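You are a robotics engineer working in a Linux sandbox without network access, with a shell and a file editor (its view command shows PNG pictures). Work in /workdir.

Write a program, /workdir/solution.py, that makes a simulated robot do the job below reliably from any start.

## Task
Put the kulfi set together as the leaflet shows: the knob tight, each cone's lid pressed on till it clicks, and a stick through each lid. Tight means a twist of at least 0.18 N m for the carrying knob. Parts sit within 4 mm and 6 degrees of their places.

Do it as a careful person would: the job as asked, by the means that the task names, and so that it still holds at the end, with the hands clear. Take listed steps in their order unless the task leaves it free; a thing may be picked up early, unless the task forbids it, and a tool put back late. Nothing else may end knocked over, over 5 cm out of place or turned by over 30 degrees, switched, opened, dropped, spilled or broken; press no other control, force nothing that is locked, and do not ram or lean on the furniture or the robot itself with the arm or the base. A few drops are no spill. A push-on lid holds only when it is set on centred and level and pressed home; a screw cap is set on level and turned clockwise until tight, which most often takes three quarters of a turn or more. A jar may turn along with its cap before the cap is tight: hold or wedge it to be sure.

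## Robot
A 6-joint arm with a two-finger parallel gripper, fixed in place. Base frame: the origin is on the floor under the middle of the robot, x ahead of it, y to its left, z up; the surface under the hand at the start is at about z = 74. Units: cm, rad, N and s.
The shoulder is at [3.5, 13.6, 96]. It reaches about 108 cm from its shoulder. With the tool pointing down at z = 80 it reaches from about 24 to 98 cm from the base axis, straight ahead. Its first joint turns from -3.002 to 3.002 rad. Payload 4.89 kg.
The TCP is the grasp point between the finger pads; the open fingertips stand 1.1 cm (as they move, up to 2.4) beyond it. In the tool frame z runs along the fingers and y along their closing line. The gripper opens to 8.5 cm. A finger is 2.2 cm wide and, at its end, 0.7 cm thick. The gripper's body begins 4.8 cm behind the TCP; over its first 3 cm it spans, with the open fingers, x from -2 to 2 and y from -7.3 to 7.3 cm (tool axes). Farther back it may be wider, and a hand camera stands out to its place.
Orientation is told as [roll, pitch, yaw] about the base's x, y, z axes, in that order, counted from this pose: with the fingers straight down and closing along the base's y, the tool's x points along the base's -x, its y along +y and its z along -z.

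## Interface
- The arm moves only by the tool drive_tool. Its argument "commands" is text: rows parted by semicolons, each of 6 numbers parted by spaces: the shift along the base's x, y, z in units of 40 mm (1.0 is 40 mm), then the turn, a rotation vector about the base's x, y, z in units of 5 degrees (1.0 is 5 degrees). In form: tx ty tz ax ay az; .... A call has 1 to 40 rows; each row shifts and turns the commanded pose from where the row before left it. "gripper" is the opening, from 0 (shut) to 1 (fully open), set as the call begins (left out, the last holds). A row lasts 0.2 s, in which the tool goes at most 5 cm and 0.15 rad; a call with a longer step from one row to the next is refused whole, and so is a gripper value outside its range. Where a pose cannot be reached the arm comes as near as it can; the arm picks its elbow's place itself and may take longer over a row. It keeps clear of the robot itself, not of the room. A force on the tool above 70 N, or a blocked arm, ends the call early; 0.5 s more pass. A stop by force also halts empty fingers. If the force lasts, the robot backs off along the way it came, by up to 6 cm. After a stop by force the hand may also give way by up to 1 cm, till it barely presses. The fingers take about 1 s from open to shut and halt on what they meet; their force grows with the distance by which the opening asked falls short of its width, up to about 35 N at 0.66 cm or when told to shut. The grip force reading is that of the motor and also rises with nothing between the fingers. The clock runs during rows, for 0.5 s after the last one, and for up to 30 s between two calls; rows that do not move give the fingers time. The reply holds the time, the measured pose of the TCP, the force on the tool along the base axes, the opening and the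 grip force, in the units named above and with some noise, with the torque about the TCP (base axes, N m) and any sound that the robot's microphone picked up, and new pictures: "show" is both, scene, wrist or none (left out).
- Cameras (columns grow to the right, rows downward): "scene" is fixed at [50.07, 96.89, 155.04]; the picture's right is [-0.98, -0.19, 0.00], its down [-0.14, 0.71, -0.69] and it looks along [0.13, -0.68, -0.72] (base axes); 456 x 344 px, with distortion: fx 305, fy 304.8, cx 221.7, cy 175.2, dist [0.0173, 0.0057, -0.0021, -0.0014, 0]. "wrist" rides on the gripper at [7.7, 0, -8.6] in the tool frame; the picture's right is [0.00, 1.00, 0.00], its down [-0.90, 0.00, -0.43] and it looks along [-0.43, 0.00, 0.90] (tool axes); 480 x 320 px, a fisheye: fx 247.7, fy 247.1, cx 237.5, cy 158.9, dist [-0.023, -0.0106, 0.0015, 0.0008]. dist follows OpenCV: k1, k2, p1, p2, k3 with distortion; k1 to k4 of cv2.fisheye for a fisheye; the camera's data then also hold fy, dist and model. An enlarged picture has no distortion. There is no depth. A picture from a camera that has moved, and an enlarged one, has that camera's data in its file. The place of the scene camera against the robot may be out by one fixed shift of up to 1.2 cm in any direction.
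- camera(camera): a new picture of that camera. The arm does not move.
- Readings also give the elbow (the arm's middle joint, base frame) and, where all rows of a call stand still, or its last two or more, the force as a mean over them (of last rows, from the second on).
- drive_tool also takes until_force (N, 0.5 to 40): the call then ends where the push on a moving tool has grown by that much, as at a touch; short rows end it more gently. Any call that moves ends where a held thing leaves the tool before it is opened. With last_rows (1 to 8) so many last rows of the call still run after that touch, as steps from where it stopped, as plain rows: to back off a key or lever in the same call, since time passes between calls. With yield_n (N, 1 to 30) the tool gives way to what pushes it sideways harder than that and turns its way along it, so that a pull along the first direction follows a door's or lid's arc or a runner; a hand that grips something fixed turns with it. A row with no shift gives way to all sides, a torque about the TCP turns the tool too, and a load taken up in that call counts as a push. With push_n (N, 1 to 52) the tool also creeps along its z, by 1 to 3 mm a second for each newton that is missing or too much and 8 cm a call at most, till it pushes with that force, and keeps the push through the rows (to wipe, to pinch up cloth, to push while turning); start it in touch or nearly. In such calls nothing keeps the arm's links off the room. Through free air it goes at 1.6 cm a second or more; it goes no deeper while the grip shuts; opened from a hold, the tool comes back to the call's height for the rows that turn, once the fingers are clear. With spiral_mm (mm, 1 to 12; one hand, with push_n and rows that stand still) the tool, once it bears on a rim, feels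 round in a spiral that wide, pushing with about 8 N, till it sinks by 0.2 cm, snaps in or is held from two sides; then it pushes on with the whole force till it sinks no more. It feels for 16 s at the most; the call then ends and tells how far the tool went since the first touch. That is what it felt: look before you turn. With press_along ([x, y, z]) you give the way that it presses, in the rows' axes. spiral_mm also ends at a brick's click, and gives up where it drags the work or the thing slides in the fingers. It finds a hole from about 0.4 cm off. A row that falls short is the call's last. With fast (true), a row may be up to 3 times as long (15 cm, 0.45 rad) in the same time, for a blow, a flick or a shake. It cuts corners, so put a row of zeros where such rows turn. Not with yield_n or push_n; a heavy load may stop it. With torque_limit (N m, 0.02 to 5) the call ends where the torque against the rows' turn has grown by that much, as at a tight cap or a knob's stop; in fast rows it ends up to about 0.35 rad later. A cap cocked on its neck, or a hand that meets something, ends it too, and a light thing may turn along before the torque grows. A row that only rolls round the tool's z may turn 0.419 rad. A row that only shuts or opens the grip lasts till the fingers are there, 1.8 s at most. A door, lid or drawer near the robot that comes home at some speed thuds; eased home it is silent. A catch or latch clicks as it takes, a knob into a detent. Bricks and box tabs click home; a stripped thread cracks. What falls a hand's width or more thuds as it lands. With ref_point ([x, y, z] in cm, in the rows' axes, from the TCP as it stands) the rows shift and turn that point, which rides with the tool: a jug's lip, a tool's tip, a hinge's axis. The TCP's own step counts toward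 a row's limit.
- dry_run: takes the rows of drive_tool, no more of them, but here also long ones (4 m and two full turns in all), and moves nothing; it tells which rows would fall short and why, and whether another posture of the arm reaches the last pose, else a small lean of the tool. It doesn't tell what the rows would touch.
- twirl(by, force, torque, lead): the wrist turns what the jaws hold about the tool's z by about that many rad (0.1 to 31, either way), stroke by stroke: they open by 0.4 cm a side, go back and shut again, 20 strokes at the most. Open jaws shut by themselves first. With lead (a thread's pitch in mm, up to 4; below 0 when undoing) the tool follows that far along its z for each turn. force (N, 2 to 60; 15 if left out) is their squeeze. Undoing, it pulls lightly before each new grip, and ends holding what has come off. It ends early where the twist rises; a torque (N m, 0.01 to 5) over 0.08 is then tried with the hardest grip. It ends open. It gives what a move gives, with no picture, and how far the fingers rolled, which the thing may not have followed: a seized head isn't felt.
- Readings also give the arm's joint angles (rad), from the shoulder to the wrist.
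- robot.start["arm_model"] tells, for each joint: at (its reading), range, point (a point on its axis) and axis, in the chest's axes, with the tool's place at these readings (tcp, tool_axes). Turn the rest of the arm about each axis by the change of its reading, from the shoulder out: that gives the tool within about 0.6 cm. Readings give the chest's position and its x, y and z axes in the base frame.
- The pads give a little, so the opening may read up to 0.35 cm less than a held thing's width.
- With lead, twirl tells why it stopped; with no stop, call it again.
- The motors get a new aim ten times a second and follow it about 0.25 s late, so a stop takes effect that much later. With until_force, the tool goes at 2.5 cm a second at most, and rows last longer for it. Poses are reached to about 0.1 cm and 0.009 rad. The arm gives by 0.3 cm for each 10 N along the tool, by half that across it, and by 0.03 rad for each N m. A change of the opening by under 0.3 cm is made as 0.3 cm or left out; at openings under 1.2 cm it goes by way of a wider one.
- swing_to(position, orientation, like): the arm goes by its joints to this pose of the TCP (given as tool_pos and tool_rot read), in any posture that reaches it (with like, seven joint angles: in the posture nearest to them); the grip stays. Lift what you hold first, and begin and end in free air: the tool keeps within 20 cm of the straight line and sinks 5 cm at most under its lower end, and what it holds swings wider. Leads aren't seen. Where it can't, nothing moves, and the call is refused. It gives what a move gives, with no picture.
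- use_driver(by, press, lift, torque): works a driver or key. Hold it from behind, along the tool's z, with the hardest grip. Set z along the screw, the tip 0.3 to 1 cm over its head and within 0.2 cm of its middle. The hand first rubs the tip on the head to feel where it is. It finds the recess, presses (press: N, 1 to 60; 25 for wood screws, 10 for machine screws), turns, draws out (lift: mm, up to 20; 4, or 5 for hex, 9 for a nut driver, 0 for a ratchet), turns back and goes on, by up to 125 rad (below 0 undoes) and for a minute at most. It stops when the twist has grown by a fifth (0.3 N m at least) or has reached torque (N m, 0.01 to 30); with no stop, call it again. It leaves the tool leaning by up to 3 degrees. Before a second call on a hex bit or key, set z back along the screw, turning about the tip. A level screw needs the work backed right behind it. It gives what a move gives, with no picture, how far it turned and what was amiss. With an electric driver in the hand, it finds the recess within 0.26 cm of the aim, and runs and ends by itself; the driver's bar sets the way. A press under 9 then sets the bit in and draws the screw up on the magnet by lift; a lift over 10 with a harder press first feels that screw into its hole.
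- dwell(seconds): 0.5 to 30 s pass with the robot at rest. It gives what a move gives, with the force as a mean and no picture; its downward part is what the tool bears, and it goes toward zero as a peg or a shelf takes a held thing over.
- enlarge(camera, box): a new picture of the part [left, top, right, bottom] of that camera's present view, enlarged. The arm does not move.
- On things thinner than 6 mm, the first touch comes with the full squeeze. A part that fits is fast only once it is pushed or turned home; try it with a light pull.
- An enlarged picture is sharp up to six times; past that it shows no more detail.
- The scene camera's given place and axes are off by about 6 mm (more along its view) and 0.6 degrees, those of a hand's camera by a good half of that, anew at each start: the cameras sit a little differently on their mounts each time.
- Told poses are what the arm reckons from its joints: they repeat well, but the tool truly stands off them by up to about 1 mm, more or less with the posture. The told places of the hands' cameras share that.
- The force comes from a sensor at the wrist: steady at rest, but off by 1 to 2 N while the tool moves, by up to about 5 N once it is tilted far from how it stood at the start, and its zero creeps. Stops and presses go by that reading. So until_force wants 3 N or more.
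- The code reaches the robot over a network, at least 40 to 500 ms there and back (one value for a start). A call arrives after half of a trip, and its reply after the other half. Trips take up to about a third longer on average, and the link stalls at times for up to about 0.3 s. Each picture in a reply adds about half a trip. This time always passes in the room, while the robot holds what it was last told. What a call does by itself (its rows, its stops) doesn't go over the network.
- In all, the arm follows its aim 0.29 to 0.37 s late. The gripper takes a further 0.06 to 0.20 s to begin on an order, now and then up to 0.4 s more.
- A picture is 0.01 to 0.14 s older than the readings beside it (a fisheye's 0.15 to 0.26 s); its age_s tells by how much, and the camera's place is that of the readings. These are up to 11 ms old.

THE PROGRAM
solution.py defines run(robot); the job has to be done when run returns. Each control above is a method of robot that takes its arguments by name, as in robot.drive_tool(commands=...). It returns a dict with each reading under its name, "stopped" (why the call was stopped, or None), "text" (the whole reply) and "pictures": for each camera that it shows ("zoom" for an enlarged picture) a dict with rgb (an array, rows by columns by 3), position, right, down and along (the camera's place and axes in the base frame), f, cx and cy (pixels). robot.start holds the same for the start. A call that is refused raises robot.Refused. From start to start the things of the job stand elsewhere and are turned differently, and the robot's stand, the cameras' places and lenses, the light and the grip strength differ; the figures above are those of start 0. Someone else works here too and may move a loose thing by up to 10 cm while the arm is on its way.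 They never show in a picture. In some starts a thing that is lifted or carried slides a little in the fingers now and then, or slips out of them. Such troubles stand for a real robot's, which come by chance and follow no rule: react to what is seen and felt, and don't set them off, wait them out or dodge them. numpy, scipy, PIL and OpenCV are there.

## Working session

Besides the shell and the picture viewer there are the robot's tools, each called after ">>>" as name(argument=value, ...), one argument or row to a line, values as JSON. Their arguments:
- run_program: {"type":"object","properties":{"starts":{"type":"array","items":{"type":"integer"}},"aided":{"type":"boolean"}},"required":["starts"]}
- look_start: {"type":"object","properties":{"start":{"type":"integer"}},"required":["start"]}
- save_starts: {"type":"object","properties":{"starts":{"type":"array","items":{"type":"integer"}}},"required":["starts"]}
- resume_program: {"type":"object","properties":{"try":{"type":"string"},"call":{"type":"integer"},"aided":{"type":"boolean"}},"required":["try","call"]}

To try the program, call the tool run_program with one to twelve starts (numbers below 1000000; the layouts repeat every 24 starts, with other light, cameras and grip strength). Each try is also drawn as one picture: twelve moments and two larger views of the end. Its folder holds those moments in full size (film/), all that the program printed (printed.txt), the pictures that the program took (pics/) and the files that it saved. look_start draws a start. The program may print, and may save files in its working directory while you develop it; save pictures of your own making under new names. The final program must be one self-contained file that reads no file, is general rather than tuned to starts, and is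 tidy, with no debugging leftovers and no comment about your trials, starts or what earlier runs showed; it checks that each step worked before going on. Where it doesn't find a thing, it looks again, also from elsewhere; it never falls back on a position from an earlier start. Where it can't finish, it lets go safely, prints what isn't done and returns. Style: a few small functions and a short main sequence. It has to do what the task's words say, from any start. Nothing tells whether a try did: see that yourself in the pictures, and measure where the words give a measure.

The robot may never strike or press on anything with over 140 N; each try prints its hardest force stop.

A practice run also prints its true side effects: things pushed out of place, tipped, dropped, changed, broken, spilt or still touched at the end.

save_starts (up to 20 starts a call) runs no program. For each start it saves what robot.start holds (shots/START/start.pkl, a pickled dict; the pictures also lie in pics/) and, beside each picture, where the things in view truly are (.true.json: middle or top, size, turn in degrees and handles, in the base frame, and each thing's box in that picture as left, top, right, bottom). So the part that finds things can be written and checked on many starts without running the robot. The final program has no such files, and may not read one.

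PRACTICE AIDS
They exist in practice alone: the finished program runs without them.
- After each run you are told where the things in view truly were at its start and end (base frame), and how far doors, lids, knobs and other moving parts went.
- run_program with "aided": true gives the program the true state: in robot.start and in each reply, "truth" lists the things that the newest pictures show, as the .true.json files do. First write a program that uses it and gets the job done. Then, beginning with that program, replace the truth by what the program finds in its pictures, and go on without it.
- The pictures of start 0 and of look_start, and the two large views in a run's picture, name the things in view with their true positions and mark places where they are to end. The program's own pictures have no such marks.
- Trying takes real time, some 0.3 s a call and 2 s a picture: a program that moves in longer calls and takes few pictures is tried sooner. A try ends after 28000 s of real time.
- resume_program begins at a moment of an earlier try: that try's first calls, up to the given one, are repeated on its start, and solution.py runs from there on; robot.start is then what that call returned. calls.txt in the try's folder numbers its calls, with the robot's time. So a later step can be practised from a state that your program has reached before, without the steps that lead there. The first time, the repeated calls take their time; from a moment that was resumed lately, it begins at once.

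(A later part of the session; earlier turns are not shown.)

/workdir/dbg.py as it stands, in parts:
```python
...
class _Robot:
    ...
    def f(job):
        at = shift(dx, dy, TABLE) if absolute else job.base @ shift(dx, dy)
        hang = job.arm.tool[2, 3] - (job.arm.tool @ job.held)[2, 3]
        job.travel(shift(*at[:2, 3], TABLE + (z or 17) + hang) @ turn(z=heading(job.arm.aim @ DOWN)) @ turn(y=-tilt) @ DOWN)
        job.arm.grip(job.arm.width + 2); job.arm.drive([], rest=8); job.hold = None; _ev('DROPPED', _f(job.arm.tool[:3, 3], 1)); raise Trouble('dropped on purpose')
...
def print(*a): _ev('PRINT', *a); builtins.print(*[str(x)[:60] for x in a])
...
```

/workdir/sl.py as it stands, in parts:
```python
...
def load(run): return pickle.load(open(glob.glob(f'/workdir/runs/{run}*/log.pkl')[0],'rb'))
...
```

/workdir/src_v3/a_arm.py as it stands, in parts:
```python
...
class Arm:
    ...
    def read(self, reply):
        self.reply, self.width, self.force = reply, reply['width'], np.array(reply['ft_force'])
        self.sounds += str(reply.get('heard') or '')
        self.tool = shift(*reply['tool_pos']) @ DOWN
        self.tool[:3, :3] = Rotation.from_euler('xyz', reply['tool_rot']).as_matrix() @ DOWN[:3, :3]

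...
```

>>> run_program(
  starts=[88,90,91,92,93,94,95,96,97,98,99,100],
)

```text
start 88: the program ran to its end; ended at 2136 s after 886 calls; force stops 0; side effects: none; picture: runs/035_start88/film.png
truly, at the start (base frame, cm): carrier base middle [67.5, 20.1, 79.1], turned -94.0 degrees; cone rack middle [53.6, 49.1, 77.9], turned -54.0 degrees; kulfi cone middle [75.0, 1.8, 78.1], turned -98.0 degrees; bamboo stick middle [76.1, 56.8, 81.5], turned -92.0 degrees; kulfi cone middle [83.9, 2.1, 78.1], turned -12.0 degrees; bamboo stick middle [75.9, 52.8, 81.5], turned -92.0 degrees; kulfi cone middle [59.4, 2.8, 78.1], turned -176.0 degrees; bamboo stick middle [75.8, 48.8, 81.5], turned -92.0 degrees; kulfi cone middle [76.9, 38.4, 78.1], turned 78.0 degrees; bamboo stick middle [79.9, 57.1, 81.5], turned -92.0 degrees; kulfi cone middle [56.0, -7.5, 78.1], turned -2.0 degrees; bamboo stick middle [79.7, 52.7, 81.5], turned -92.0 degrees; kulfi cone middle [81.9, 12.3, 78.1], turned 170.0 degrees; bamboo stick middle [79.6, 49.1, 81.5], turned -92.0 degrees; carrying knob middle [61.2, 66.1, 75.5], turned 56.0 degrees; cone lid middle [40.8, -4.8, 75.0], turned -24.0 degrees
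truly, at the end (base frame, cm): carrier base middle [67.5, 20.1, 79.1], turned -94.0 degrees; cone rack middle [67.5, 20.0, 78.9], turned -94.0 degrees; kulfi cone middle [71.5, 13.5, 79.1], turned -162.0 degrees; bamboo stick middle [62.5, 14.2, 82.4], turned 149.0 degrees; kulfi cone middle [62.5, 14.2, 79.1], turned 56.0 degrees; bamboo stick middle [63.2, 20.4, 82.4], turned 34.0 degrees; kulfi cone middle [63.2, 20.4, 79.1], turned -156.0 degrees; bamboo stick middle [71.9, 19.7, 82.4], turned -103.0 degrees; kulfi cone middle [63.6, 26.6, 79.1], turned 132.0 degrees; bamboo stick middle [63.6, 26.7, 82.4], turned -104.0 degrees; kulfi cone middle [72.0, 19.7, 79.1], turned 26.0 degrees; bamboo stick middle [72.3, 25.9, 82.4], turned -146.0 degrees; kulfi cone middle [72.4, 25.9, 79.1], turned -137.0 degrees; bamboo stick middle [71.4, 13.4, 82.4], turned -161.0 degrees; carrying knob middle [67.5, 20.1, 84.4], turned 10.0 degrees; cone lid middle [72.0, 19.7, 83.4], turned 80.0 degrees
cone: the cone is not where it was expected
lid: stopped in row 14: the held thing left the tool; the co
stick: stopped in row 14: the held thing left the tool; the 
stick: stopped in row 5: the held thing left the tool; the c
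stick: stopped in row 5: the held thing left the tool; the c
The kulfi set is put together.

start 90: the program ran to its end; ended at 1360 s after 557 calls; force stops 0; side effects: none; picture: runs/035_start90/film.png
truly, at the start (base frame, cm): carrier base middle [63.1, 18.8, 79.1], turned -85.0 degrees; cone rack middle [60.8, 58.0, 77.9], turned 174.0 degrees; kulfi cone middle [74.4, -0.7, 78.1], turned 115.0 degrees; bamboo stick middle [77.4, 42.5, 81.5], turned -65.0 degrees; kulfi cone middle [71.2, -11.5, 78.1], turned -74.0 degrees; bamboo stick middle [79.1, 38.9, 81.5], turned -65.0 degrees; kulfi cone middle [81.1, -1.4, 78.1], turned 175.0 degrees; bamboo stick middle [80.8, 35.3, 81.5], turned -65.0 degrees; kulfi cone middle [78.9, 21.5, 78.1], turned 61.0 degrees; bamboo stick middle [80.7, 44.5, 81.5], turned -65.0 degrees; kulfi cone middle [89.2, -9.4, 78.1], turned 43.0 degrees; bamboo stick middle [82.5, 40.5, 81.5], turned -65.0 degrees; kulfi cone middle [67.5, -22.0, 78.1], turned 28.0 degrees; bamboo stick middle [84.1, 37.3, 81.5], turned -65.0 degrees; carrying knob middle [50.6, 35.1, 75.5], turned -48.0 degrees; cone lid middle [65.3, -0.6, 75.0], turned -92.0 degrees
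truly, at the end (base frame, cm): carrier base middle [63.1, 18.8, 79.1], turned -85.0 degrees; cone rack middle [63.1, 18.8, 78.9], turned 95.0 degrees; kulfi cone middle [68.1, 13.0, 79.1], turned 73.0 degrees; bamboo stick middle [68.1, 13.1, 82.4], turned -82.0 degrees; kulfi cone middle [58.8, 18.4, 79.1], turned -42.0 degrees; bamboo stick middle [58.8, 18.4, 82.4], turned -81.0 degrees; kulfi cone middle [67.0, 25.4, 79.1], turned -110.0 degrees; bamboo stick middle [67.4, 19.2, 82.4], turned -127.0 degrees; kulfi cone middle [59.3, 12.2, 79.1], turned 111.0 degrees; bamboo stick middle [58.3, 24.6, 82.4], turned -59.0 degrees; kulfi cone middle [58.3, 24.6, 79.1], turned 4.0 degrees; bamboo stick middle [59.3, 12.3, 82.4], turned -81.0 degrees; kulfi cone middle [67.5, 19.2, 79.1], turned 70.0 degrees; bamboo stick middle [67.1, 25.4, 82.4], turned -18.0 degrees; carrying knob middle [63.1, 18.8, 84.4], turned -85.0 degrees; cone lid middle [59.3, 12.2, 83.4], turned -74.0 degrees
stick: stopped in row 5: the held thing left the tool; the c
The kulfi set is put together.

start 91: the program ran to its end; ended at 1497 s after 631 calls; force stops 0; side effects: none; picture: runs/035_start91/film.png
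truly, at the start (base frame, cm): carrier base middle [59.6, 21.9, 79.1], turned 0.0 degrees; cone rack middle [55.5, 44.2, 77.9], turned 23.0 degrees; kulfi cone middle [55.7, -27.4, 78.1], turned 70.0 degrees; bamboo stick middle [74.4, 29.5, 81.5], turned -63.0 degrees; kulfi cone middle [76.4, 11.2, 78.1], turned 128.0 degrees; bamboo stick middle [76.2, 25.9, 81.5], turned -63.0 degrees; kulfi cone middle [91.8, -26.1, 78.1], turned 91.0 degrees; bamboo stick middle [78.0, 22.4, 81.5], turned -63.0 degrees; kulfi cone middle [91.1, 13.8, 78.1], turned -68.0 degrees; bamboo stick middle [77.6, 31.6, 81.5], turned -63.0 degrees; kulfi cone middle [82.3, -18.5, 78.1], turned 51.0 degrees; bamboo stick middle [79.6, 27.6, 81.5], turned -63.0 degrees; kulfi cone middle [90.0, -5.7, 78.1], turned 40.0 degrees; bamboo stick middle [81.2, 24.5, 81.5], turned -63.0 degrees; carrying knob middle [74.0, 63.8, 75.5], turned 10.0 degrees; cone lid middle [58.5, 5.7, 75.0], turned -56.0 degrees
truly, at the end (base frame, cm): carrier base middle [59.6, 21.9, 79.1], turned 0.0 degrees; cone rack middle [59.6, 22.0, 78.9], turned 0.0 degrees; kulfi cone middle [59.7, 17.5, 79.1], turned 122.0 degrees; bamboo stick middle [59.8, 17.6, 82.4], turned 27.0 degrees; kulfi cone middle [59.6, 26.3, 79.1], turned -159.0 degrees; bamboo stick middle [59.6, 26.4, 82.4], turned -35.0 degrees; kulfi cone middle [65.9, 26.4, 79.1], turned 133.0 degrees; bamboo stick middle [53.5, 17.5, 82.4], turned -63.0 degrees; kulfi cone middle [53.4, 26.3, 79.1], turned -57.0 degrees; bamboo stick middle [65.9, 17.6, 82.4], turned -23.0 degrees; kulfi cone middle [53.6, 17.5, 79.1], turned 77.0 degrees; bamboo stick middle [53.4, 26.3, 82.4], turned -7.0 degrees; kulfi cone middle [65.9, 17.6, 79.1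], turned 54.0 degrees; bamboo stick middle [65.8, 26.3, 82.4], turned -53.0 degrees; carrying knob middle [59.6, 21.9, 84.4], turned -19.0 degrees; cone lid middle [59.6, 26.3, 83.4], turned 19.0 degrees
cone: stopped in row 6: the held thing left the tool; the co
lid: the lid is not where it was expected
The kulfi set is put together.

start 92: the program ran to its end; ended at 1371 s after 582 calls; force stops 0; side effects: none; picture: runs/035_start92/film.png
truly, at the start (base frame, cm): carrier base middle [58.4, 17.4, 79.1], turned 1.0 degrees; cone rack middle [53.4, 41.3, 77.9], turned -83.0 degrees; kulfi cone middle [48.8, -3.3, 78.1], turned 51.0 degrees; bamboo stick middle [76.0, 47.8, 81.5], turned -85.0 degrees; kulfi cone middle [58.7, -17.5, 78.1], turned 72.0 degrees; bamboo stick middle [76.3, 43.8, 81.5], turned -85.0 degrees; kulfi cone middle [74.5, 5.4, 78.1], turned 6.0 degrees; bamboo stick middle [76.6, 39.8, 81.5], turned -85.0 degrees; kulfi cone middle [79.6, -27.4, 78.1], turned -41.0 degrees; bamboo stick middle [79.7, 48.5, 81.5], turned -85.0 degrees; kulfi cone middle [95.5, -4.9, 78.1], turned -132.0 degrees; bamboo stick middle [80.1, 44.1, 81.5], turned -85.0 degrees; kulfi cone middle [43.6, -16.5, 78.1], turned 90.0 degrees; bamboo stick middle [80.4, 40.6, 81.5], turned -85.0 degrees; carrying knob middle [90.6, 52.5, 75.5], turned 163.0 degrees; cone lid middle [57.6, -7.9, 75.0], turned -156.0 degrees
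truly, at the end (base frame, cm): carrier base middle [58.4, 17.3, 79.1], turned 1.0 degrees; cone rack middle [58.4, 17.3, 78.9], turned -179.0 degrees; kulfi cone middle [58.3, 21.8, 79.1], turned 156.0 degrees; bamboo stick middle [64.7, 13.0, 82.4], turned -111.0 degrees; kulfi cone middle [52.2, 12.8, 79.1], turned 101.0 degrees; bamboo stick middle [58.3, 21.8, 82.4], turned -42.0 degrees; kulfi cone middle [64.7, 12.9, 79.1], turned 10.0 degrees; bamboo stick middle [58.4, 12.9, 82.4], turned 171.0 degrees; kulfi cone middle [52.2, 21.6, 79.1], turned 121.0 degrees; bamboo stick middle [64.6, 21.7, 82.4], turned -97.0 degrees; kulfi cone middle [64.6, 21.7, 79.1], turned -102.0 degrees; bamboo stick middle [52.1, 21.6, 82.4], turned -143.0 degrees; kulfi cone middle [58.4, 12.9, 79.1], turned 57.0 degrees; bamboo stick middle [52.2, 12.8, 82.4], turned -155.0 degrees; carrying knob middle [58.4, 17.3, 84.4], turned 153.0 degrees; cone lid middle [58.4, 12.9, 83.4], turned 175.0 degrees
cone: the cone is not where it was expected
The kulfi set is put together.

start 93: the program ran to its end; ended at 1202 s after 525 calls; force stops 0; side effects: none; picture: runs/035_start93/film.png
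truly, at the start (base frame, cm): carrier base middle [64.1, 38.6, 79.1], turned 78.0 degrees; cone rack middle [51.8, 74.5, 77.9], turned 19.0 degrees; kulfi cone middle [59.3, 20.6, 78.1], turned -15.0 degrees; bamboo stick middle [85.9, 57.1, 81.5], turned -115.0 degrees; kulfi cone middle [80.8, 25.9, 78.1], turned -1.0 degrees; bamboo stick middle [84.2, 53.5, 81.5], turned -115.0 degrees; kulfi cone middle [68.3, -17.0, 78.1], turned 64.0 degrees; bamboo stick middle [82.5, 49.9, 81.5], turned -115.0 degrees; kulfi cone middle [81.6, 14.3, 78.1], turned 7.0 degrees; bamboo stick middle [89.5, 55.9, 81.5], turned -115.0 degrees; kulfi cone middle [81.8, 34.1, 78.1], turned -86.0 degrees; bamboo stick middle [87.6, 51.9, 81.5], turned -115.0 degrees; kulfi cone middle [93.2, -8.1, 78.1], turned -41.0 degrees; bamboo stick middle [86.1, 48.6, 81.5], turned -115.0 degrees; carrying knob middle [49.8, 31.4, 75.5], turned 58.0 degrees; cone lid middle [51.6, 19.4, 75.0], turned -169.0 degrees
truly, at the end (base frame, cm): carrier base middle [64.1, 38.6, 79.1], turned 78.0 degrees; cone rack middle [64.2, 38.6, 78.9], turned 78.0 degrees; kulfi cone middle [68.5, 37.7, 79.1], turned -13.0 degrees; bamboo stick middle [58.6, 33.6, 82.4], turned -118.0 degrees; kulfi cone middle [69.9, 43.8, 79.1], turned 32.0 degrees; bamboo stick middle [67.3, 31.6, 82.4], turned -117.0 degrees; kulfi cone middle [59.8, 39.6, 79.1], turned 97.0 degrees; bamboo stick middle [68.5, 37.7, 82.4], turned -133.0 degrees; kulfi cone middle [67.2, 31.6, 79.1], turned 71.0 degrees; bamboo stick middle [61.2, 45.7, 82.4], turned -116.0 degrees; kulfi cone middle [58.6, 33.6, 79.1], turned -58.0 degrees; bamboo stick middle [69.9, 43.8, 82.4], turned -143.0 degrees; kulfi cone middle [61.3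, 45.7, 79.1], turned 35.0 degrees; bamboo stick middle [59.8, 39.6, 82.4], turned -169.0 degrees; carrying knob middle [64.1, 38.6, 84.4], turned 47.0 degrees; cone lid middle [67.2, 31.6, 83.4], turned -144.0 degrees
The kulfi set is put together.

start 94: the program ran to its end; ended at 1162 s after 516 calls; force stops 0; side effects: none; picture: runs/035_start94/film.png
truly, at the start (base frame, cm): carrier base middle [66.0, 25.4, 79.1], turned -81.0 degrees; cone rack middle [81.3, 66.3, 77.9], turned 31.0 degrees; kulfi cone middle [46.0, 24.2, 78.1], turned 104.0 degrees; bamboo stick middle [75.9, 49.1, 81.5], turned -100.0 degrees; kulfi cone middle [45.5, 17.2, 78.1], turned 78.0 degrees; bamboo stick middle [75.1, 45.2, 81.5], turned -100.0 degrees; bamboo stick middle [74.4, 41.3, 81.5], turned -100.0 degrees; kulfi cone middle [77.7, -5.9, 78.1], turned -29.0 degrees; bamboo stick middle [79.7, 48.9, 81.5], turned -100.0 degrees; kulfi cone middle [53.5, 6.0, 78.1], turned -15.0 degrees; bamboo stick middle [78.9, 44.5, 81.5], turned -100.0 degrees; kulfi cone middle [92.1, 3.6, 78.1], turned 149.0 degrees; bamboo stick middle [78.2, 41.0, 81.5], turned -100.0 degrees; carrying knob middle [54.8, 54.7, 75.5], turned -158.0 degrees; cone lid middle [66.5, 2.6, 75.0], turned 166.0 degrees; cone lid middle [66.5, -18.3, 75.0], turned 143.0 degrees
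truly, at the end (base frame, cm): carrier base middle [66.0, 25.4, 79.1], turned -81.0 degrees; cone rack middle [66.1, 25.3, 78.9], turned 99.0 degrees; kulfi cone middle [61.8, 24.6, 79.1], turned 98.0 degrees; bamboo stick middle [62.7, 18.5, 82.4], turned -107.0 degrees; kulfi cone middle [70.4, 26.0, 79.1], turned 40.0 degrees; bamboo stick middle [61.8, 24.6, 82.4], turned -104.0 degrees; kulfi cone middle [62.7, 18.5, 79.1], turned 48.0 degrees; bamboo stick middle [70.4, 26.0, 82.4], turned -39.0 degrees; kulfi cone middle [69.5, 32.1, 79.1], turned 54.0 degrees; bamboo stick middle [60.8, 30.7, 82.4], turned -92.0 degrees; kulfi cone middle [71.4, 19.8, 79.1], turned -53.0 degrees; bamboo stick middle [69.5, 32.1, 82.4], turned -129.0 degrees; kulfi cone middle [60.8, 30.8, 79.1], turned -128.0 degrees; bamboo stick middle [71.4, 19.8, 82.4], turned -150.0 degrees; carrying knob middle [66.0, 25.4, 84.4], turned 163.0 degrees; cone lid middle [61.8, 24.6, 83.4], turned -166.0 degrees
The kulfi set is put together.

start 95: the program ran to its end; ended at 2566 s after 1001 calls; force stops 0; side effects: none; picture: runs/035_start95/film.png
truly, at the start (base frame, cm): carrier base middle [72.3, 13.3, 79.1], turned -92.0 degrees; cone rack middle [61.0, 43.6, 77.9], turned -121.0 degrees; kulfi cone middle [87.7, -2.2, 78.1], turned 61.0 degrees; bamboo stick middle [90.8, 41.0, 81.5], turned -110.0 degrees; kulfi cone middle [51.8, -7.7, 78.1], turned -13.0 degrees; bamboo stick middle [89.4, 37.2, 81.5], turned -110.0 degrees; kulfi cone middle [95.9, -11.4, 78.1], turned 60.0 degrees; bamboo stick middle [88.1, 33.5, 81.5], turned -110.0 degrees; kulfi cone middle [92.6, 24.1, 78.1], turned 83.0 degrees; bamboo stick middle [94.5, 40.1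, 81.5], turned -110.0 degrees; kulfi cone middle [79.0, -19.9, 78.1], turned -148.0 degrees; bamboo stick middle [93.0, 35.9, 81.5], turned -110.0 degrees; kulfi cone middle [90.4, -26.6, 78.1], turned -123.0 degrees; bamboo stick middle [91.8, 32.6, 81.5], turned -110.0 degrees; carrying knob middle [64.9, 65.8, 75.5], turned -12.0 degrees; cone lid middle [50.4, 2.6, 75.0], turned -91.0 degrees
truly, at the end (base frame, cm): carrier base middle [72.2, 13.3, 79.1], turned -94.0 degrees; cone rack middle [72.3, 13.2, 78.9], turned -95.0 degrees; kulfi cone middle [76.2, 6.7, 79.1], turned 9.0 degrees; bamboo stick middle [77.2, 19.1, 82.4], turned -99.0 degrees; kulfi cone middle [76.6, 12.8, 79.1], turned 11.0 degrees; bamboo stick middle [76.3, 6.7, 82.4], turned -163.0 degrees; kulfi cone middle [68.5, 19.7, 79.1], turned 1.0 degrees; bamboo stick middle [68.0, 13.5, 82.4], turned 108.0 degrees; kulfi cone middle [67.4, 7.4, 79.1], turned 129.0 degrees; bamboo stick middle [68.4, 19.7, 82.4], turned -103.0 degrees; kulfi cone middle [68.0, 13.6, 79.1], turned -126.0 degrees; bamboo stick middle [67.4, 7.5, 82.4], turned -28.0 degrees; kulfi cone middle [77.2, 19.0, 79.1], turned -40.0 degrees; bamboo stick middle [76.7, 12.8, 82.4], turned -160.0 degrees; carrying knob middle [72.2, 13.3, 84.4], turned -80.0 degrees; cone lid middle [76.6, 12.8, 83.4], turned -73.0 degrees
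rack: it is not in the fingers
rack: stopped in row 3: the held thing left the tool; the co
cone: stopped in row 5: the held thing left the tool; the co
lid: stopped in row 5: the held thing left the tool; the com
stick: stopped in row 11: the held thing left the tool; the 
stick: stopped in row 3: the held thing left the tool; the c
stick: the stick is not where it was expected
stick: stopped in row 23: the held thing left the tool; the 
The kulfi set is put together.

start 96: the program ran to its end; ended at 1286 s after 520 calls; force stops 0; side effects: none; picture: runs/035_start96/film.png
truly, at the start (base frame, cm): carrier base middle [53.9, 18.4, 79.1], turned -26.0 degrees; cone rack middle [55.6, 46.0, 77.9], turned 57.0 degrees; kulfi cone middle [90.2, 13.7, 78.1], turned 38.0 degrees; bamboo stick middle [87.5, 39.2, 81.5], turned -80.0 degrees; kulfi cone middle [96.6, -6.9, 78.1], turned 161.0 degrees; bamboo stick middle [88.2, 35.2, 81.5], turned -80.0 degrees; kulfi cone middle [68.0, -4.9, 78.1], turned -83.0 degrees; bamboo stick middle [88.9, 31.3, 81.5], turned -80.0 degrees; kulfi cone middle [64.4, -19.4, 78.1], turned -141.0 degrees; bamboo stick middle [91.2, 40.2, 81.5], turned -80.0 degrees; kulfi cone middle [81.2, 32.7, 78.1], turned 102.0 degrees; bamboo stick middle [92.0, 35.8, 81.5], turned -80.0 degrees; kulfi cone middle [74.1, -23.6, 78.1], turned -57.0 degrees; bamboo stick middle [92.5, 32.3, 81.5], turned -80.0 degrees; carrying knob middle [55.3, 68.1, 75.5], turned 107.0 degrees; cone lid middle [56.1, -5.2, 75.0], turned 153.0 degrees
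truly, at the end (base frame, cm): carrier base middle [53.9, 18.4, 79.1], turned -25.0 degrees; cone rack middle [54.0, 18.4, 78.9], turned -25.0 degrees; kulfi cone middle [57.7, 11.8, 79.1], turned 29.0 degrees; bamboo stick middle [61.6, 19.7, 82.4], turned -88.0 degrees; kulfi cone middle [46.6, 17.1, 79.1], turned -173.0 degrees; bamboo stick middle [52.1, 14.5, 82.4], turned -44.0 degrees; kulfi cone middle [52.1, 14.5, 79.1], turned -19.0 degrees; bamboo stick middle [56.0, 22.4, 82.4], turned -89.0 degrees; kulfi cone middle [56.0, 22.4, 79.1], turned -62.0 degrees; bamboo stick middle [46.5, 17.1, 82.4], turned -89.0 degrees; kulfi cone middle [50.3, 25.0, 79.1], turned 73.0 degrees; bamboo stick middle [57.7, 11.7, 82.4], turned -132.0 degrees; kulfi cone middle [61.5, 19.7, 79.1], turned -25.0 degrees; bamboo stick middle [50.3, 25.1, 82.4], turned -72.0 degrees; carrying knob middle [53.9, 18.4, 84.4], turned 50.0 degrees; cone lid middle [56.0, 22.4, 83.4], turned -145.0 degrees
The kulfi set is put together.

start 97: the program ran to its end; ended at 1254 s after 505 calls; force stops 0; side effects: none; picture: runs/035_start97/film.png
truly, at the start (base frame, cm): carrier base middle [62.7, 28.2, 79.1], turned -88.0 degrees; cone rack middle [56.8, 57.6, 77.9], turned -3.0 degrees; kulfi cone middle [71.5, 10.7, 78.1], turned -5.0 degrees; bamboo stick middle [79.5, 50.5, 81.5], turned -119.0 degrees; kulfi cone middle [78.3, 3.1, 78.1], turned -171.0 degrees; bamboo stick middle [77.5, 47.0, 81.5], turned -119.0 degrees; kulfi cone middle [86.7, -2.9, 78.1], turned 33.0 degrees; bamboo stick middle [75.6, 43.5, 81.5], turned -119.0 degrees; kulfi cone middle [77.4, 30.4, 78.1], turned 27.0 degrees; bamboo stick middle [83.0, 49.0, 81.5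], turned -119.0 degrees; kulfi cone middle [83.0, 19.5, 78.1], turned -100.0 degrees; bamboo stick middle [80.8, 45.2, 81.5], turned -119.0 degrees; kulfi cone middle [69.6, -17.8, 78.1], turned -33.0 degrees; bamboo stick middle [79.1, 42.0, 81.5], turned -119.0 degrees; carrying knob middle [49.3, 43.2, 75.5], turned -167.0 degrees; cone lid middle [54.9, -13.2, 75.0], turned 99.0 degrees
truly, at the end (base frame, cm): carrier base middle [62.7, 28.3, 79.1], turned -88.0 degrees; cone rack middle [62.8, 28.3, 78.9], turned -88.0 degrees; kulfi cone middle [58.3, 28.2, 79.1], turned 11.0 degrees; bamboo stick middle [58.6, 22.0, 82.4], turned -111.0 degrees; kulfi cone middle [67.5, 22.3, 79.1], turned 144.0 degrees; bamboo stick middle [67.4, 22.3, 82.4], turned 159.0 degrees; kulfi cone middle [58.1, 34.4, 79.1], turned 125.0 degrees; bamboo stick middle [67.2, 28.6, 82.4], turned -119.0 degrees; kulfi cone middle [67.0, 34.8, 79.1], turned 73.0 degrees; bamboo stick middle [58.2, 34.4, 82.4], turned -141.0 degrees; kulfi cone middle [58.6, 22.0, 79.1], turned -40.0 degrees; bamboo stick middle [67.0, 34.8, 82.4], turned -117.0 degrees; kulfi cone middle [67.2, 28.6, 79.1], turned 9.0 degrees; bamboo stick middle [58.3, 28.2, 82.4], turned -143.0 degrees; carrying knob middle [62.7, 28.3, 84.4], turned 164.0 degrees; cone lid middle [67.0, 34.8, 83.4], turned 160.0 degrees
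The kulfi set is put together.

start 98: the program ran to its end; ended at 1570 s after 654 calls; force stops 0; side effects: none; picture: runs/035_start98/film.png
truly, at the start (base frame, cm): carrier base middle [45.8, 31.1, 79.1], turned 176.0 degrees; cone rack middle [64.4, 54.7, 77.9], turned 88.0 degrees; kulfi cone middle [88.9, -2.0, 78.1], turned -80.0 degrees; bamboo stick middle [80.9, 53.9, 81.5], turned -95.0 degrees; kulfi cone middle [70.2, 1.3, 78.1], turned 150.0 degrees; bamboo stick middle [80.6, 49.9, 81.5], turned -95.0 degrees; kulfi cone middle [85.9, 26.4, 78.1], turned 90.0 degrees; bamboo stick middle [80.2, 45.9, 81.5], turned -95.0 degrees; kulfi cone middle [67.7, 20.7, 78.1], turned 74.0 degrees; bamboo stick middle [84.7, 54.0, 81.5], turned -95.0 degrees; kulfi cone middle [76.1, 24.7, 78.1], turned -12.0 degrees; bamboo stick middle [84.4, 49.5, 81.5], turned -95.0 degrees; kulfi cone middle [78.9, 4.9, 78.1], turned -118.0 degrees; bamboo stick middle [84.1, 46.0, 81.5], turned -95.0 degrees; carrying knob middle [52.6, 52.6, 75.5], turned 146.0 degrees; cone lid middle [59.7, -14.1, 75.0], turned 124.0 degrees
truly, at the end (base frame, cm): carrier base middle [45.7, 31.1, 79.1], turned 176.0 degrees; cone rack middle [45.8, 31.2, 78.9], turned -4.0 degrees; kulfi cone middle [40.0, 36.1, 79.1], turned -62.0 degrees; bamboo stick middle [51.6, 26.3, 82.4], turned -102.0 degrees; bamboo stick middle [46.1, 35.6, 82.4], turned -34.0 degrees; kulfi cone middle [52.4, 35.1, 79.1], turned 8.0 degrees; bamboo stick middle [45.6, 26.8, 82.4], turned -69.0 degrees; kulfi cone middle [46.2, 35.6, 79.1], turned 130.0 degrees; bamboo stick middle [52.4, 35.1, 82.4], turned -92.0 degrees; kulfi cone middle [51.6, 26.4, 79.1],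 turned -3.0 degrees; bamboo stick middle [40.0, 36.0, 82.4], turned -93.0 degrees; kulfi cone middle [39.3, 27.3, 79.1], turned -90.0 degrees; bamboo stick middle [39.2, 27.3, 82.4], turned -131.0 degrees; carrying knob middle [45.7, 31.1, 84.4], turned 131.0 degrees; cone lid middle [51.6, 26.4, 83.4], turned 174.0 degrees; cone lid middle [40.0, 36.1, 83.4], turned 116.0 degrees
cone: stopped in row 5: the held thing left the tool; the co
The kulfi set is put together.

start 99: the program ran to its end; ended at 1191 s after 519 calls; force stops 0; side effects: none; picture: runs/035_start99/film.png
truly, at the start (base frame, cm): carrier base middle [66.4, 17.2, 79.1], turned 88.0 degrees; cone rack middle [56.0, 45.0, 77.9], turned -95.0 degrees; kulfi cone middle [75.1, 33.6, 78.1], turned -117.0 degrees; bamboo stick middle [71.7, 57.3, 81.5], turned -97.0 degrees; kulfi cone middle [45.6, 1.1, 78.1], turned -115.0 degrees; bamboo stick middle [71.2, 53.3, 81.5], turned -97.0 degrees; kulfi cone middle [38.0, -8.4, 78.1], turned -58.0 degrees; bamboo stick middle [70.7, 49.3, 81.5], turned -97.0 degrees; kulfi cone middle [67.0, -21.2, 78.1], turned 71.0 degrees; bamboo stick middle [75.5, 57.2, 81.5], turned -97.0 degrees; kulfi cone middle [52.2, 12.7, 78.1], turned 128.0 degrees; bamboo stick middle [75.0, 52.8, 81.5], turned -97.0 degrees; kulfi cone middle [85.4, -5.1, 78.1], turned 38.0 degrees; bamboo stick middle [74.6, 49.3, 81.5], turned -97.0 degrees; carrying knob middle [81.8, 63.9, 75.5], turned 60.0 degrees; cone lid middle [58.8, -3.5, 75.0], turned -64.0 degrees
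truly, at the end (base frame, cm): carrier base middle [66.4, 17.2, 79.1], turned 88.0 degrees; cone rack middle [66.4, 17.2, 78.9], turned -92.0 degrees; kulfi cone middle [61.8, 11.2, 79.1], turned -75.0 degrees; bamboo stick middle [61.8, 11.2, 82.4], turned -114.0 degrees; kulfi cone middle [61.9, 17.4, 79.1], turned -104.0 degrees; bamboo stick middle [70.6, 10.9, 82.4], turned 158.0 degrees; kulfi cone middle [70.8, 17.1, 79.1], turned -15.0 degrees; bamboo stick middle [70.9, 17.1, 82.4], turned -140.0 degrees; kulfi cone middle [71.1, 23.3, 79.1], turned 157.0 degrees; bamboo stick middle [62.3, 23.7, 82.4], turned -98.0 degrees; kulfi cone middle [70.6, 10.8, 79.1], turned 69.0 degrees; bamboo stick middle [71.1, 23.2, 82.4], turned -144.0 degrees; kulfi cone middle [62.3, 23.7, 79.1], turned 125.0 degrees; bamboo stick middle [61.9, 17.4, 82.4], turned -158.0 degrees; carrying knob middle [66.4, 17.2, 84.4], turned 50.0 degrees; cone lid middle [70.6, 10.8, 83.4], turned -50.0 degrees
The kulfi set is put together.

start 100: the program ran to its end; ended at 1314 s after 529 calls; force stops 0; side effects: none; picture: runs/035_start100/film.png
truly, at the start (base frame, cm): carrier base middle [82.2, 28.3, 79.1], turned -97.0 degrees; cone rack middle [57.6, 49.9, 77.9], turned 36.0 degrees; kulfi cone middle [66.9, 15.2, 78.1], turned -92.0 degrees; bamboo stick middle [85.4, 53.7, 81.5], turned -111.0 degrees; kulfi cone middle [54.6, -9.8, 78.1], turned 106.0 degrees; bamboo stick middle [84.0, 50.0, 81.5], turned -111.0 degrees; kulfi cone middle [83.6, -16.3, 78.1], turned -170.0 degrees; bamboo stick middle [82.6, 46.3, 81.5], turned -111.0 degrees; kulfi cone middle [76.3, 4.1, 78.1], turned 179.0 degrees; bamboo stick middle [89.1,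 52.8, 81.5], turned -111.0 degrees; kulfi cone middle [72.3, -3.7, 78.1], turned 116.0 degrees; bamboo stick middle [87.5, 48.7, 81.5], turned -111.0 degrees; kulfi cone middle [72.4, -12.1, 78.1], turned -48.0 degrees; bamboo stick middle [86.3, 45.3, 81.5], turned -111.0 degrees; carrying knob middle [65.6, 69.6, 75.5], turned -146.0 degrees; cone lid middle [44.2, 5.4, 75.0], turned 65.0 degrees
truly, at the end (base frame, cm): carrier base middle [82.2, 28.3, 79.1], turned -97.0 degrees; cone rack middle [82.2, 28.3, 78.9], turned 83.0 degrees; kulfi cone middle [77.7, 28.9, 79.1], turned -87.0 degrees; bamboo stick middle [77.1, 22.7, 82.4], turned -113.0 degrees; kulfi cone middle [86.6, 27.8, 79.1], turned 143.0 degrees; bamboo stick middle [85.8, 21.7, 82.4], turned -107.0 degrees; kulfi cone middle [78.6, 35.0, 79.1], turned -77.0 degrees; bamboo stick middle [86.6, 27.8, 82.4], turned -127.0 degrees; kulfi cone middle [77.0, 22.7, 79.1], turned -128.0 degrees; bamboo stick middle [78.6, 35.1, 82.4], turned -110.0 degrees; kulfi cone middle [85.8, 21.6, 79.1], turned -163.0 degrees; bamboo stick middle [87.4, 33.9, 82.4], turned -149.0 degrees; kulfi cone middle [87.4, 33.9, 79.1], turned 23.0 degrees; bamboo stick middle [77.7, 28.9, 82.4], turned -165.0 degrees; carrying knob middle [82.2, 28.3, 84.4], turned 158.0 degrees; cone lid middle [86.6, 27.8, 83.4], turned 83.0 degrees
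The kulfi set is put together.
```

```bash
cd /workdir; python3 ev.py 035; ls runs/035_start95
```

```text
== 035_start88
  [57 t130] #4 measure knob q=1.00 61.23,66.09,74.00 d 0.52,-0.29,0.00 -0,0,0
  [153 t481] #30 measure cone q=0.09 83.07,2.99,74.00 d 0.89,0.97,-0.01 -0,-0,-1
  [153 t481] PRINT cone: the cone is not where it was expected
  [193 t574] HUNT 0 cone 77.5,-4.6,78.1 q=1.00 77.6,-4.7,74.0 axis 0.00,0.00,1.00
  [193 t574] SURVEY llllllbsssssscc
  [239 t669] STOP 52.02,-1.21,96.74 0,0,0 0.0 thud LEFT
  [279 t764] HUNT 1 lid 50.2,-2.4,75.0 q=1.00 50.3,-2.4,74.0 axis 0.00,0.00,1.00
  [279 t764] SURVEY lllllbssssssl
  [501 t1180] STOP 59.74,24.37,105.14 -0,0,1 0.0 thud LEFT
  [549 t1298] HUNT 3 stick 56.8,18.0,74.3 q=0.92 56.6,11.9,74.2 axis 0.01,1.00,0.00
  [549 t1298] SURVEY bsssss s*(57,12)
  [556 t1322] PRINT drag stick 56.6,11.9,74.2 True 51.7,24.7,83.5
  [602 t1434] HUNT 5 stick 55.2,18.4,74.3 q=0.95 55.2,12.0,74.2 axis 0.01,1.00,0.00
  [602 t1434] SURVEY bsssss s*(55,12)
  [609 t1457] PRINT drag stick 55.2,12.0,74.2 True 50.2,24.7,83.5
  [655 t1568] HUNT 7 stick 54.0,18.4,74.3 q=0.97 54.1,12.0,74.2 axis 0.01,1.00,0.00
  [655 t1568] SURVEY bsssss s*(54,12)
  [655 t1568] pick STICK 54.1,12.0,74.2 tilt 50 spin 0.8 room 0.6
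  [664 t1590] STOP 54.17,24.94,80.21 -1,0,1 0.0  LEFT
  [713 t1711] HUNT 9 stick 54.0,18.4,74.3 q=0.97 54.1,12.0,74.2 axis 0.01,1.00,0.00
  [713 t1711] SURVEY bsssss s*(54,12)
  [713 t1711] pick STICK 54.1,12.0,74.2 tilt 50 spin 0.8 room 0.6
  [796 t1921] STOP 76.24,56.83,91.67 1,-0,-0 0.0  LEFT
  [837 t2020] HUNT 10 stick 76.0,57.4,81.5 q=0.87 76.3,56.8,74.6 axis -0.07,0.06,1.00
  [837 t2020] SURVEY bss
  OK t2133]
== 035_start90
  [47 t109] #2 inspect rack q=0.94F 63.31,18.59,86.09 d -0.15,-0.09,0.44 0,0,-0
  [459 t1122] STOP 80.91,44.01,91.66 1,0,-1 0.0  LEFT
  [508 t1242] HUNT 0 stick 80.4,44.1,81.5 q=0.86 80.9,44.0,74.5 axis -0.08,0.01,1.00
  [508 t1242] SURVEY bss
  [539 t1315] #103 measure stick q=1.00 81.02,44.09,74.54 d 0.96,0.55,0.02 3,-5,0
  OK t1358]
== 035_start91
  [140 t469] HUNT 0 cone 62.0,-26.4,76.0 q=0.82 57.4,-27.0,75.2 axis 0.99,0.13,0.10
  [140 t469] SURVEY llllllbsssssscccccc c*(57,-27)
  [140 t469] pick WHOLE[CONE] 57.4,-27.0,75.2 tilt 44 spin 0.5 room 3.2
  [152 t505] #16 inspect cone q=0.10 46.72,44.70,78.57 d -0.18,-0.22,0.15 -0,0,-0
  [319 t838] #58 confirm lid q=0.97F 59.53,26.55,82.26 d -0.34,0.10,0.15 1,7,0
  [363 t918] #66 measure lid q=0.00 74.69,-8.03,74.00 d 0.00,0.00,0.00 0,0,0
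  [363 t918] PRINT lid: the lid is not where it was expected
  [403 t1010] HUNT 1 lid 69.4,-5.3,75.0 q=1.00 69.6,-5.2,74.0 axis 0.00,0.00,1.00
  [403 t1010] SURVEY llbssssssl
  OK t1495]
== 035_start92
  [169 t526] #33 measure cone q=0.09 78.59,-27.78,74.00 d 0.76,-0.92,0.00 -0,0,0
  [169 t526] PRINT cone: the cone is not where it was expected
  [209 t616] HUNT 0 cone 72.0,-33.6,76.0 q=0.81 76.2,-30.2,75.2 axis -0.74,-0.66,0.10
  [209 t616] SURVEY llllllbsssssscc c*(76,-30)
  [209 t616] pick WHOLE[CONE] 76.2,-30.2,75.2 tilt 44 spin -1.5 room 3.2
  [221 t655] #36 inspect cone q=0.07 48.37,40.37,78.56 d 0.45,-0.12,-0.37 -0,-0,-0
  [237 t687] #39 inspect cone q=1.00F 52.19,21.62,83.28 d -0.06,0.09,1.17 0,1,0
  [485 t1154] #92 confirm stick q=0.95F 58.47,22.34,75.37 d -0.04,0.11,0.04 -0,-3,0
  OK t1369]
== 035_start93
  [499 t1139] pick STICK 89.6,55.8,74.5 tilt 32 spin -0.1 room 5.9
  OK t1199]
== 035_start94
  OK t1160]
== 035_start95
  [50 t114] STOP 72.30,13.33,85.49 -0,-0,1 0.76  LEFT
  [52 t120] SPIRAL 72.25,13.32,85.48 1,0,0 0.76  row 1: it sank and bears again, or is held from two si
  [52 t125] PRINT rack: it is not in the fingers
  [55 t128] STOP 72.29,13.37,94.05 0,-0,-1 0.0  LEFT
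  [87 t205] SURVEY llllllbsssssscccccckr r*(72,13)
  [252 t748] HUNT 0 cone 95.6,-11.2,78.1 q=1.00 95.8,-11.1,74.0 axis 0.00,0.00,1.00
  [252 t748] SURVEY llllllbssssssc
  [267 t787] lowered cone 0.25 off 0.03,-0.06
  [445 t1133] STOP 90.82,14.34,94.56 0,-0,-1 0.0  LEFT
  [485 t1234] HUNT 1 lid 90.3,14.6,75.0 q=1.00 90.5,14.7,74.0 axis 0.00,0.00,1.00
  [485 t1234] SURVEY bssssssl
  [529 t1325] STOP 61.56,16.11,105.16 -0,0,-1 0.0 thud LEFT
  [577 t1450] HUNT 3 stick 58.8,11.2,74.3 q=0.98 56.7,17.7,74.2 axis 0.36,-0.93,0.00
  [577 t1450] SURVEY bssssss s*(57,18)
  [577 t1450] pick WHOLE[STICK] 56.7,17.7,74.2 tilt 6 spin -1.3 room 1.5
  [586 t1474] STOP 58.15,14.02,80.09 0,-1,-1 0.0  LEFT
  [634 t1597] HUNT 5 stick 59.2,10.8,74.3 q=0.98 56.9,17.8,74.2 axis 0.34,-0.94,0.00
  [634 t1597] SURVEY bssssss s*(57,18)
  [634 t1597] pick WHOLE[STICK] 56.9,17.8,74.2 tilt 2 spin -1.3 room 2.5
  [645 t1628] #86 inspect stick q=0.20 58.71,-6.54,78.65 d 0.02,0.03,0.00 -0,0,0
  [688 t1733] HUNT 6 stick 89.6,34.4,74.3 q=0.83 91.7,32.5,77.0 axis 0.01,0.04,1.00
  [688 t1733] SURVEY bssssss s*(92,32)
  [701 t1766] lowered table 2.52 off 0.04,-0.02
  [716 t1800] #92 measure stick q=0.08 91.93,31.91,74.52 d -0.24,0.92,0.07 5,1,-1
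  [716 t1800] PRINT stick: the stick is not where it was expected
  [765 t1926] HUNT 8 stick 62.8,-11.2,74.3 q=1.00 68.6,-16.6,74.2 axis -0.71,0.71,0.00
  [765 t1926] SURVEY bsssss s*(69,-17)
  [765 t1926] pick STICK 68.6,-16.6,74.2 tilt 42 spin 2.7 room 3.3
  [848 t2141] STOP 48.73,17.67,104.67 0,0,-1 0.0 thud, thud LEFT
  [896 t2267] HUNT 10 stick 43.6,17.2,74.3 q=0.99 51.5,18.7,74.2 axis -0.99,-0.15,0.00
  [896 t2267] SURVEY bss s*(51,19)
  [903 t2295] PRINT drag stick 51.5,18.7,74.2 True 34.4,14.9,83.8
  [949 t2413] HUNT 12 stick 43.2,17.2,74.3 q=0.97 36.9,16.2,74.2 axis 0.99,0.15,0.00
  [949 t2413] SURVEY bss s*(37,16)
  [949 t2413] pick STICK 36.9,16.2,74.2 tilt 34 spin 0.0 room 2.4
  OK t2563]
== 035_start96
  [57 t134] #4 measure knob q=0.97 55.18,67.95,74.00 d 0.51,-0.49,-0.00 -0,-0,2
  [262 t705] lowered lid 0.00 off 0.02,-0.00
  OK t1284]
== 035_start97
  [57 t131] #4 measure knob q=1.00 49.32,42.99,74.00 d 0.76,-0.21,0.00 0,0,-3
  OK t1251]
== 035_start98
  [70 t139] SPIRAL 45.74,31.14,86.97 0,-0,1 3.08  row 1: it sank and bears again, or is held from two si
  [175 t518] STOP 85.90,26.47,97.60 -1,0,-0 0.23  LEFT
  [215 t609] HUNT 0 cone 100.0,9.2,76.0 q=0.89 96.1,10.6,75.2 axis 0.93,-0.35,0.10
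  [215 t609] SURVEY llllllbssssssc c*(96,11)
  [215 t609] pick WHOLE[CONE] 96.1,10.6,75.2 tilt 15 spin -0.2 room 2.2
  [227 t640] #38 inspect cone q=0.70F 33.46,52.11,80.60 d 0.14,0.08,-0.16 0,7,-2
  [271 t743] HUNT 1 cone 37.6,55.2,76.0 q=0.74 33.9,51.9,75.2 axis 0.74,0.66,0.10
  [271 t743] SURVEY llllllbssssssc c*(34,52)
  [271 t743] pick WHOLE[CONE] 33.9,51.9,75.2 tilt 44 spin -0.1 room 3.2
  [283 t781] #41 inspect cone q=0.25 36.80,-17.47,78.46 d 0.92,0.03,-0.77 -0,0,-0
  OK t1568]
== 035_start99
  [57 t124] #4 measure knob q=1.00 81.73,63.88,74.00 d -0.24,0.69,0.11 -0,-0,-0
  OK t1188]
== 035_start100
  [57 t132] #4 measure knob q=1.00 65.77,69.47,74.00 d 0.57,-0.02,-0.08 -0,0,-0
  OK t1311]
calls.txt
events.txt
film
film.png
log.pkl
pics
printed.txt
solution.py
```

```bash
cd /workdir && cat > ck.py <<'E'
# python3 ck.py RUN: clicks, knob stop and lid touches
import sys,glob,pickle,re,numpy as np
for d in sorted(glob.glob(f'runs/{sys.argv[1]}_start*'),key=lambda f:int(f.split('start')[1])):
    ev=open(d+'/events.txt').read().splitlines(); L=pickle.load(open(d+'/log.pkl','rb'))
    snaps=[(c[0],round(c[3]['ft_force'][2])) for c in L['calls'] if 'snap' in str(c[3].get('heard') or '')]
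    other=set(str(c[3].get('heard')) for c in L['calls'] if c[3].get('heard'))
    lids=[l.split()[4] for l in ev if ' lowered lid' in l]
    fmax=max(np.linalg.norm(c[3]['ft_force']) for c in L['calls'])
    print(d[5:],'snaps',len(snaps),'tight',sum('rose to the torque' in l for l in ev),'fmax',round(fmax),other,' '.join(lids))
E
python3 ck.py 035; cat runs/035_start95/printed.txt | head -20; tail -5 runs/035_start95/calls.txt | cut -c1-200
```

```text
035_start88 snaps 6 tight 1 fmax 25 {'thud', 'snap'} 0.16 0.11 0.43 0.17 0.45 0.08 0.10 0.48 0.10
035_start90 snaps 6 tight 1 fmax 19 {'snap'} 0.48 0.06 0.50 0.14 0.49 0.11 0.12 0.14 0.12
035_start91 snaps 6 tight 1 fmax 21 {'thud', 'snap'} 0.13 0.14 0.49 0.45 0.43 0.12 0.12 0.13 0.15
035_start92 snaps 6 tight 1 fmax 22 {'snap'} 0.47 0.46 0.09 0.52 0.14 0.17 0.13 0.12 0.14
035_start93 snaps 6 tight 1 fmax 25 {'snap'} 0.45 0.44 0.07 0.52 0.13 0.50 0.06 0.15 0.49 0.41 0.37 0.01 0.12
035_start94 snaps 6 tight 1 fmax 24 {'snap'} 0.50 0.10 0.15 0.13 0.49 0.51 0.52 0.13 0.51 0.43 0.11 0.12
035_start95 snaps 6 tight 1 fmax 22 {'thud', 'thud, thud', 'snap'} 0.14 0.49 0.48 0.45 0.05 0.15 0.39 0.38 0.01 0.47 0.42 0.03 0.10
035_start96 snaps 6 tight 1 fmax 26 {'snap'} 0.14 0.13 0.51 0.46 0.00 0.47 0.07 0.49 0.13 0.44 0.42 0.22
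035_start97 snaps 6 tight 1 fmax 22 {'snap'} 0.14 0.14 0.51 0.16 0.49 0.39 0.02 0.14 0.13
035_start98 snaps 6 tight 1 fmax 21 {'snap'} 0.44 0.43 0.01 0.11 0.52 0.50 0.08 0.53 0.17 0.46 0.47 0.46 0.07 0.13
035_start99 snaps 6 tight 1 fmax 24 {'snap'} 0.16 0.12 0.12 0.49 0.08 0.47 0.10 0.48 0.11
035_start100 snaps 6 tight 1 fmax 24 {'snap'} 0.15 0.13 0.14 0.15 0.51 0.49 0.44 0.12 0.43 0.07
rack: it is not in the fingers
rack: stopped in row 3: the held thing left the tool; the co
cone: stopped in row 5: the held thing left the tool; the co
lid: stopped in row 5: the held thing left the tool; the com
stick: stopped in row 11: the held thing left the tool; the 
stick: stopped in row 3: the held thing left the tool; the c
stick: the stick is not where it was expected
stick: stopped in row 23: the held thing left the tool; the 
The kulfi set is put together.
997 2558.7 s drive_tool
998 2560.8 s drive_tool
999 2563.0 s drive_tool
1000 2563.3 s enlarge
1001 2565.6 s drive_tool
```

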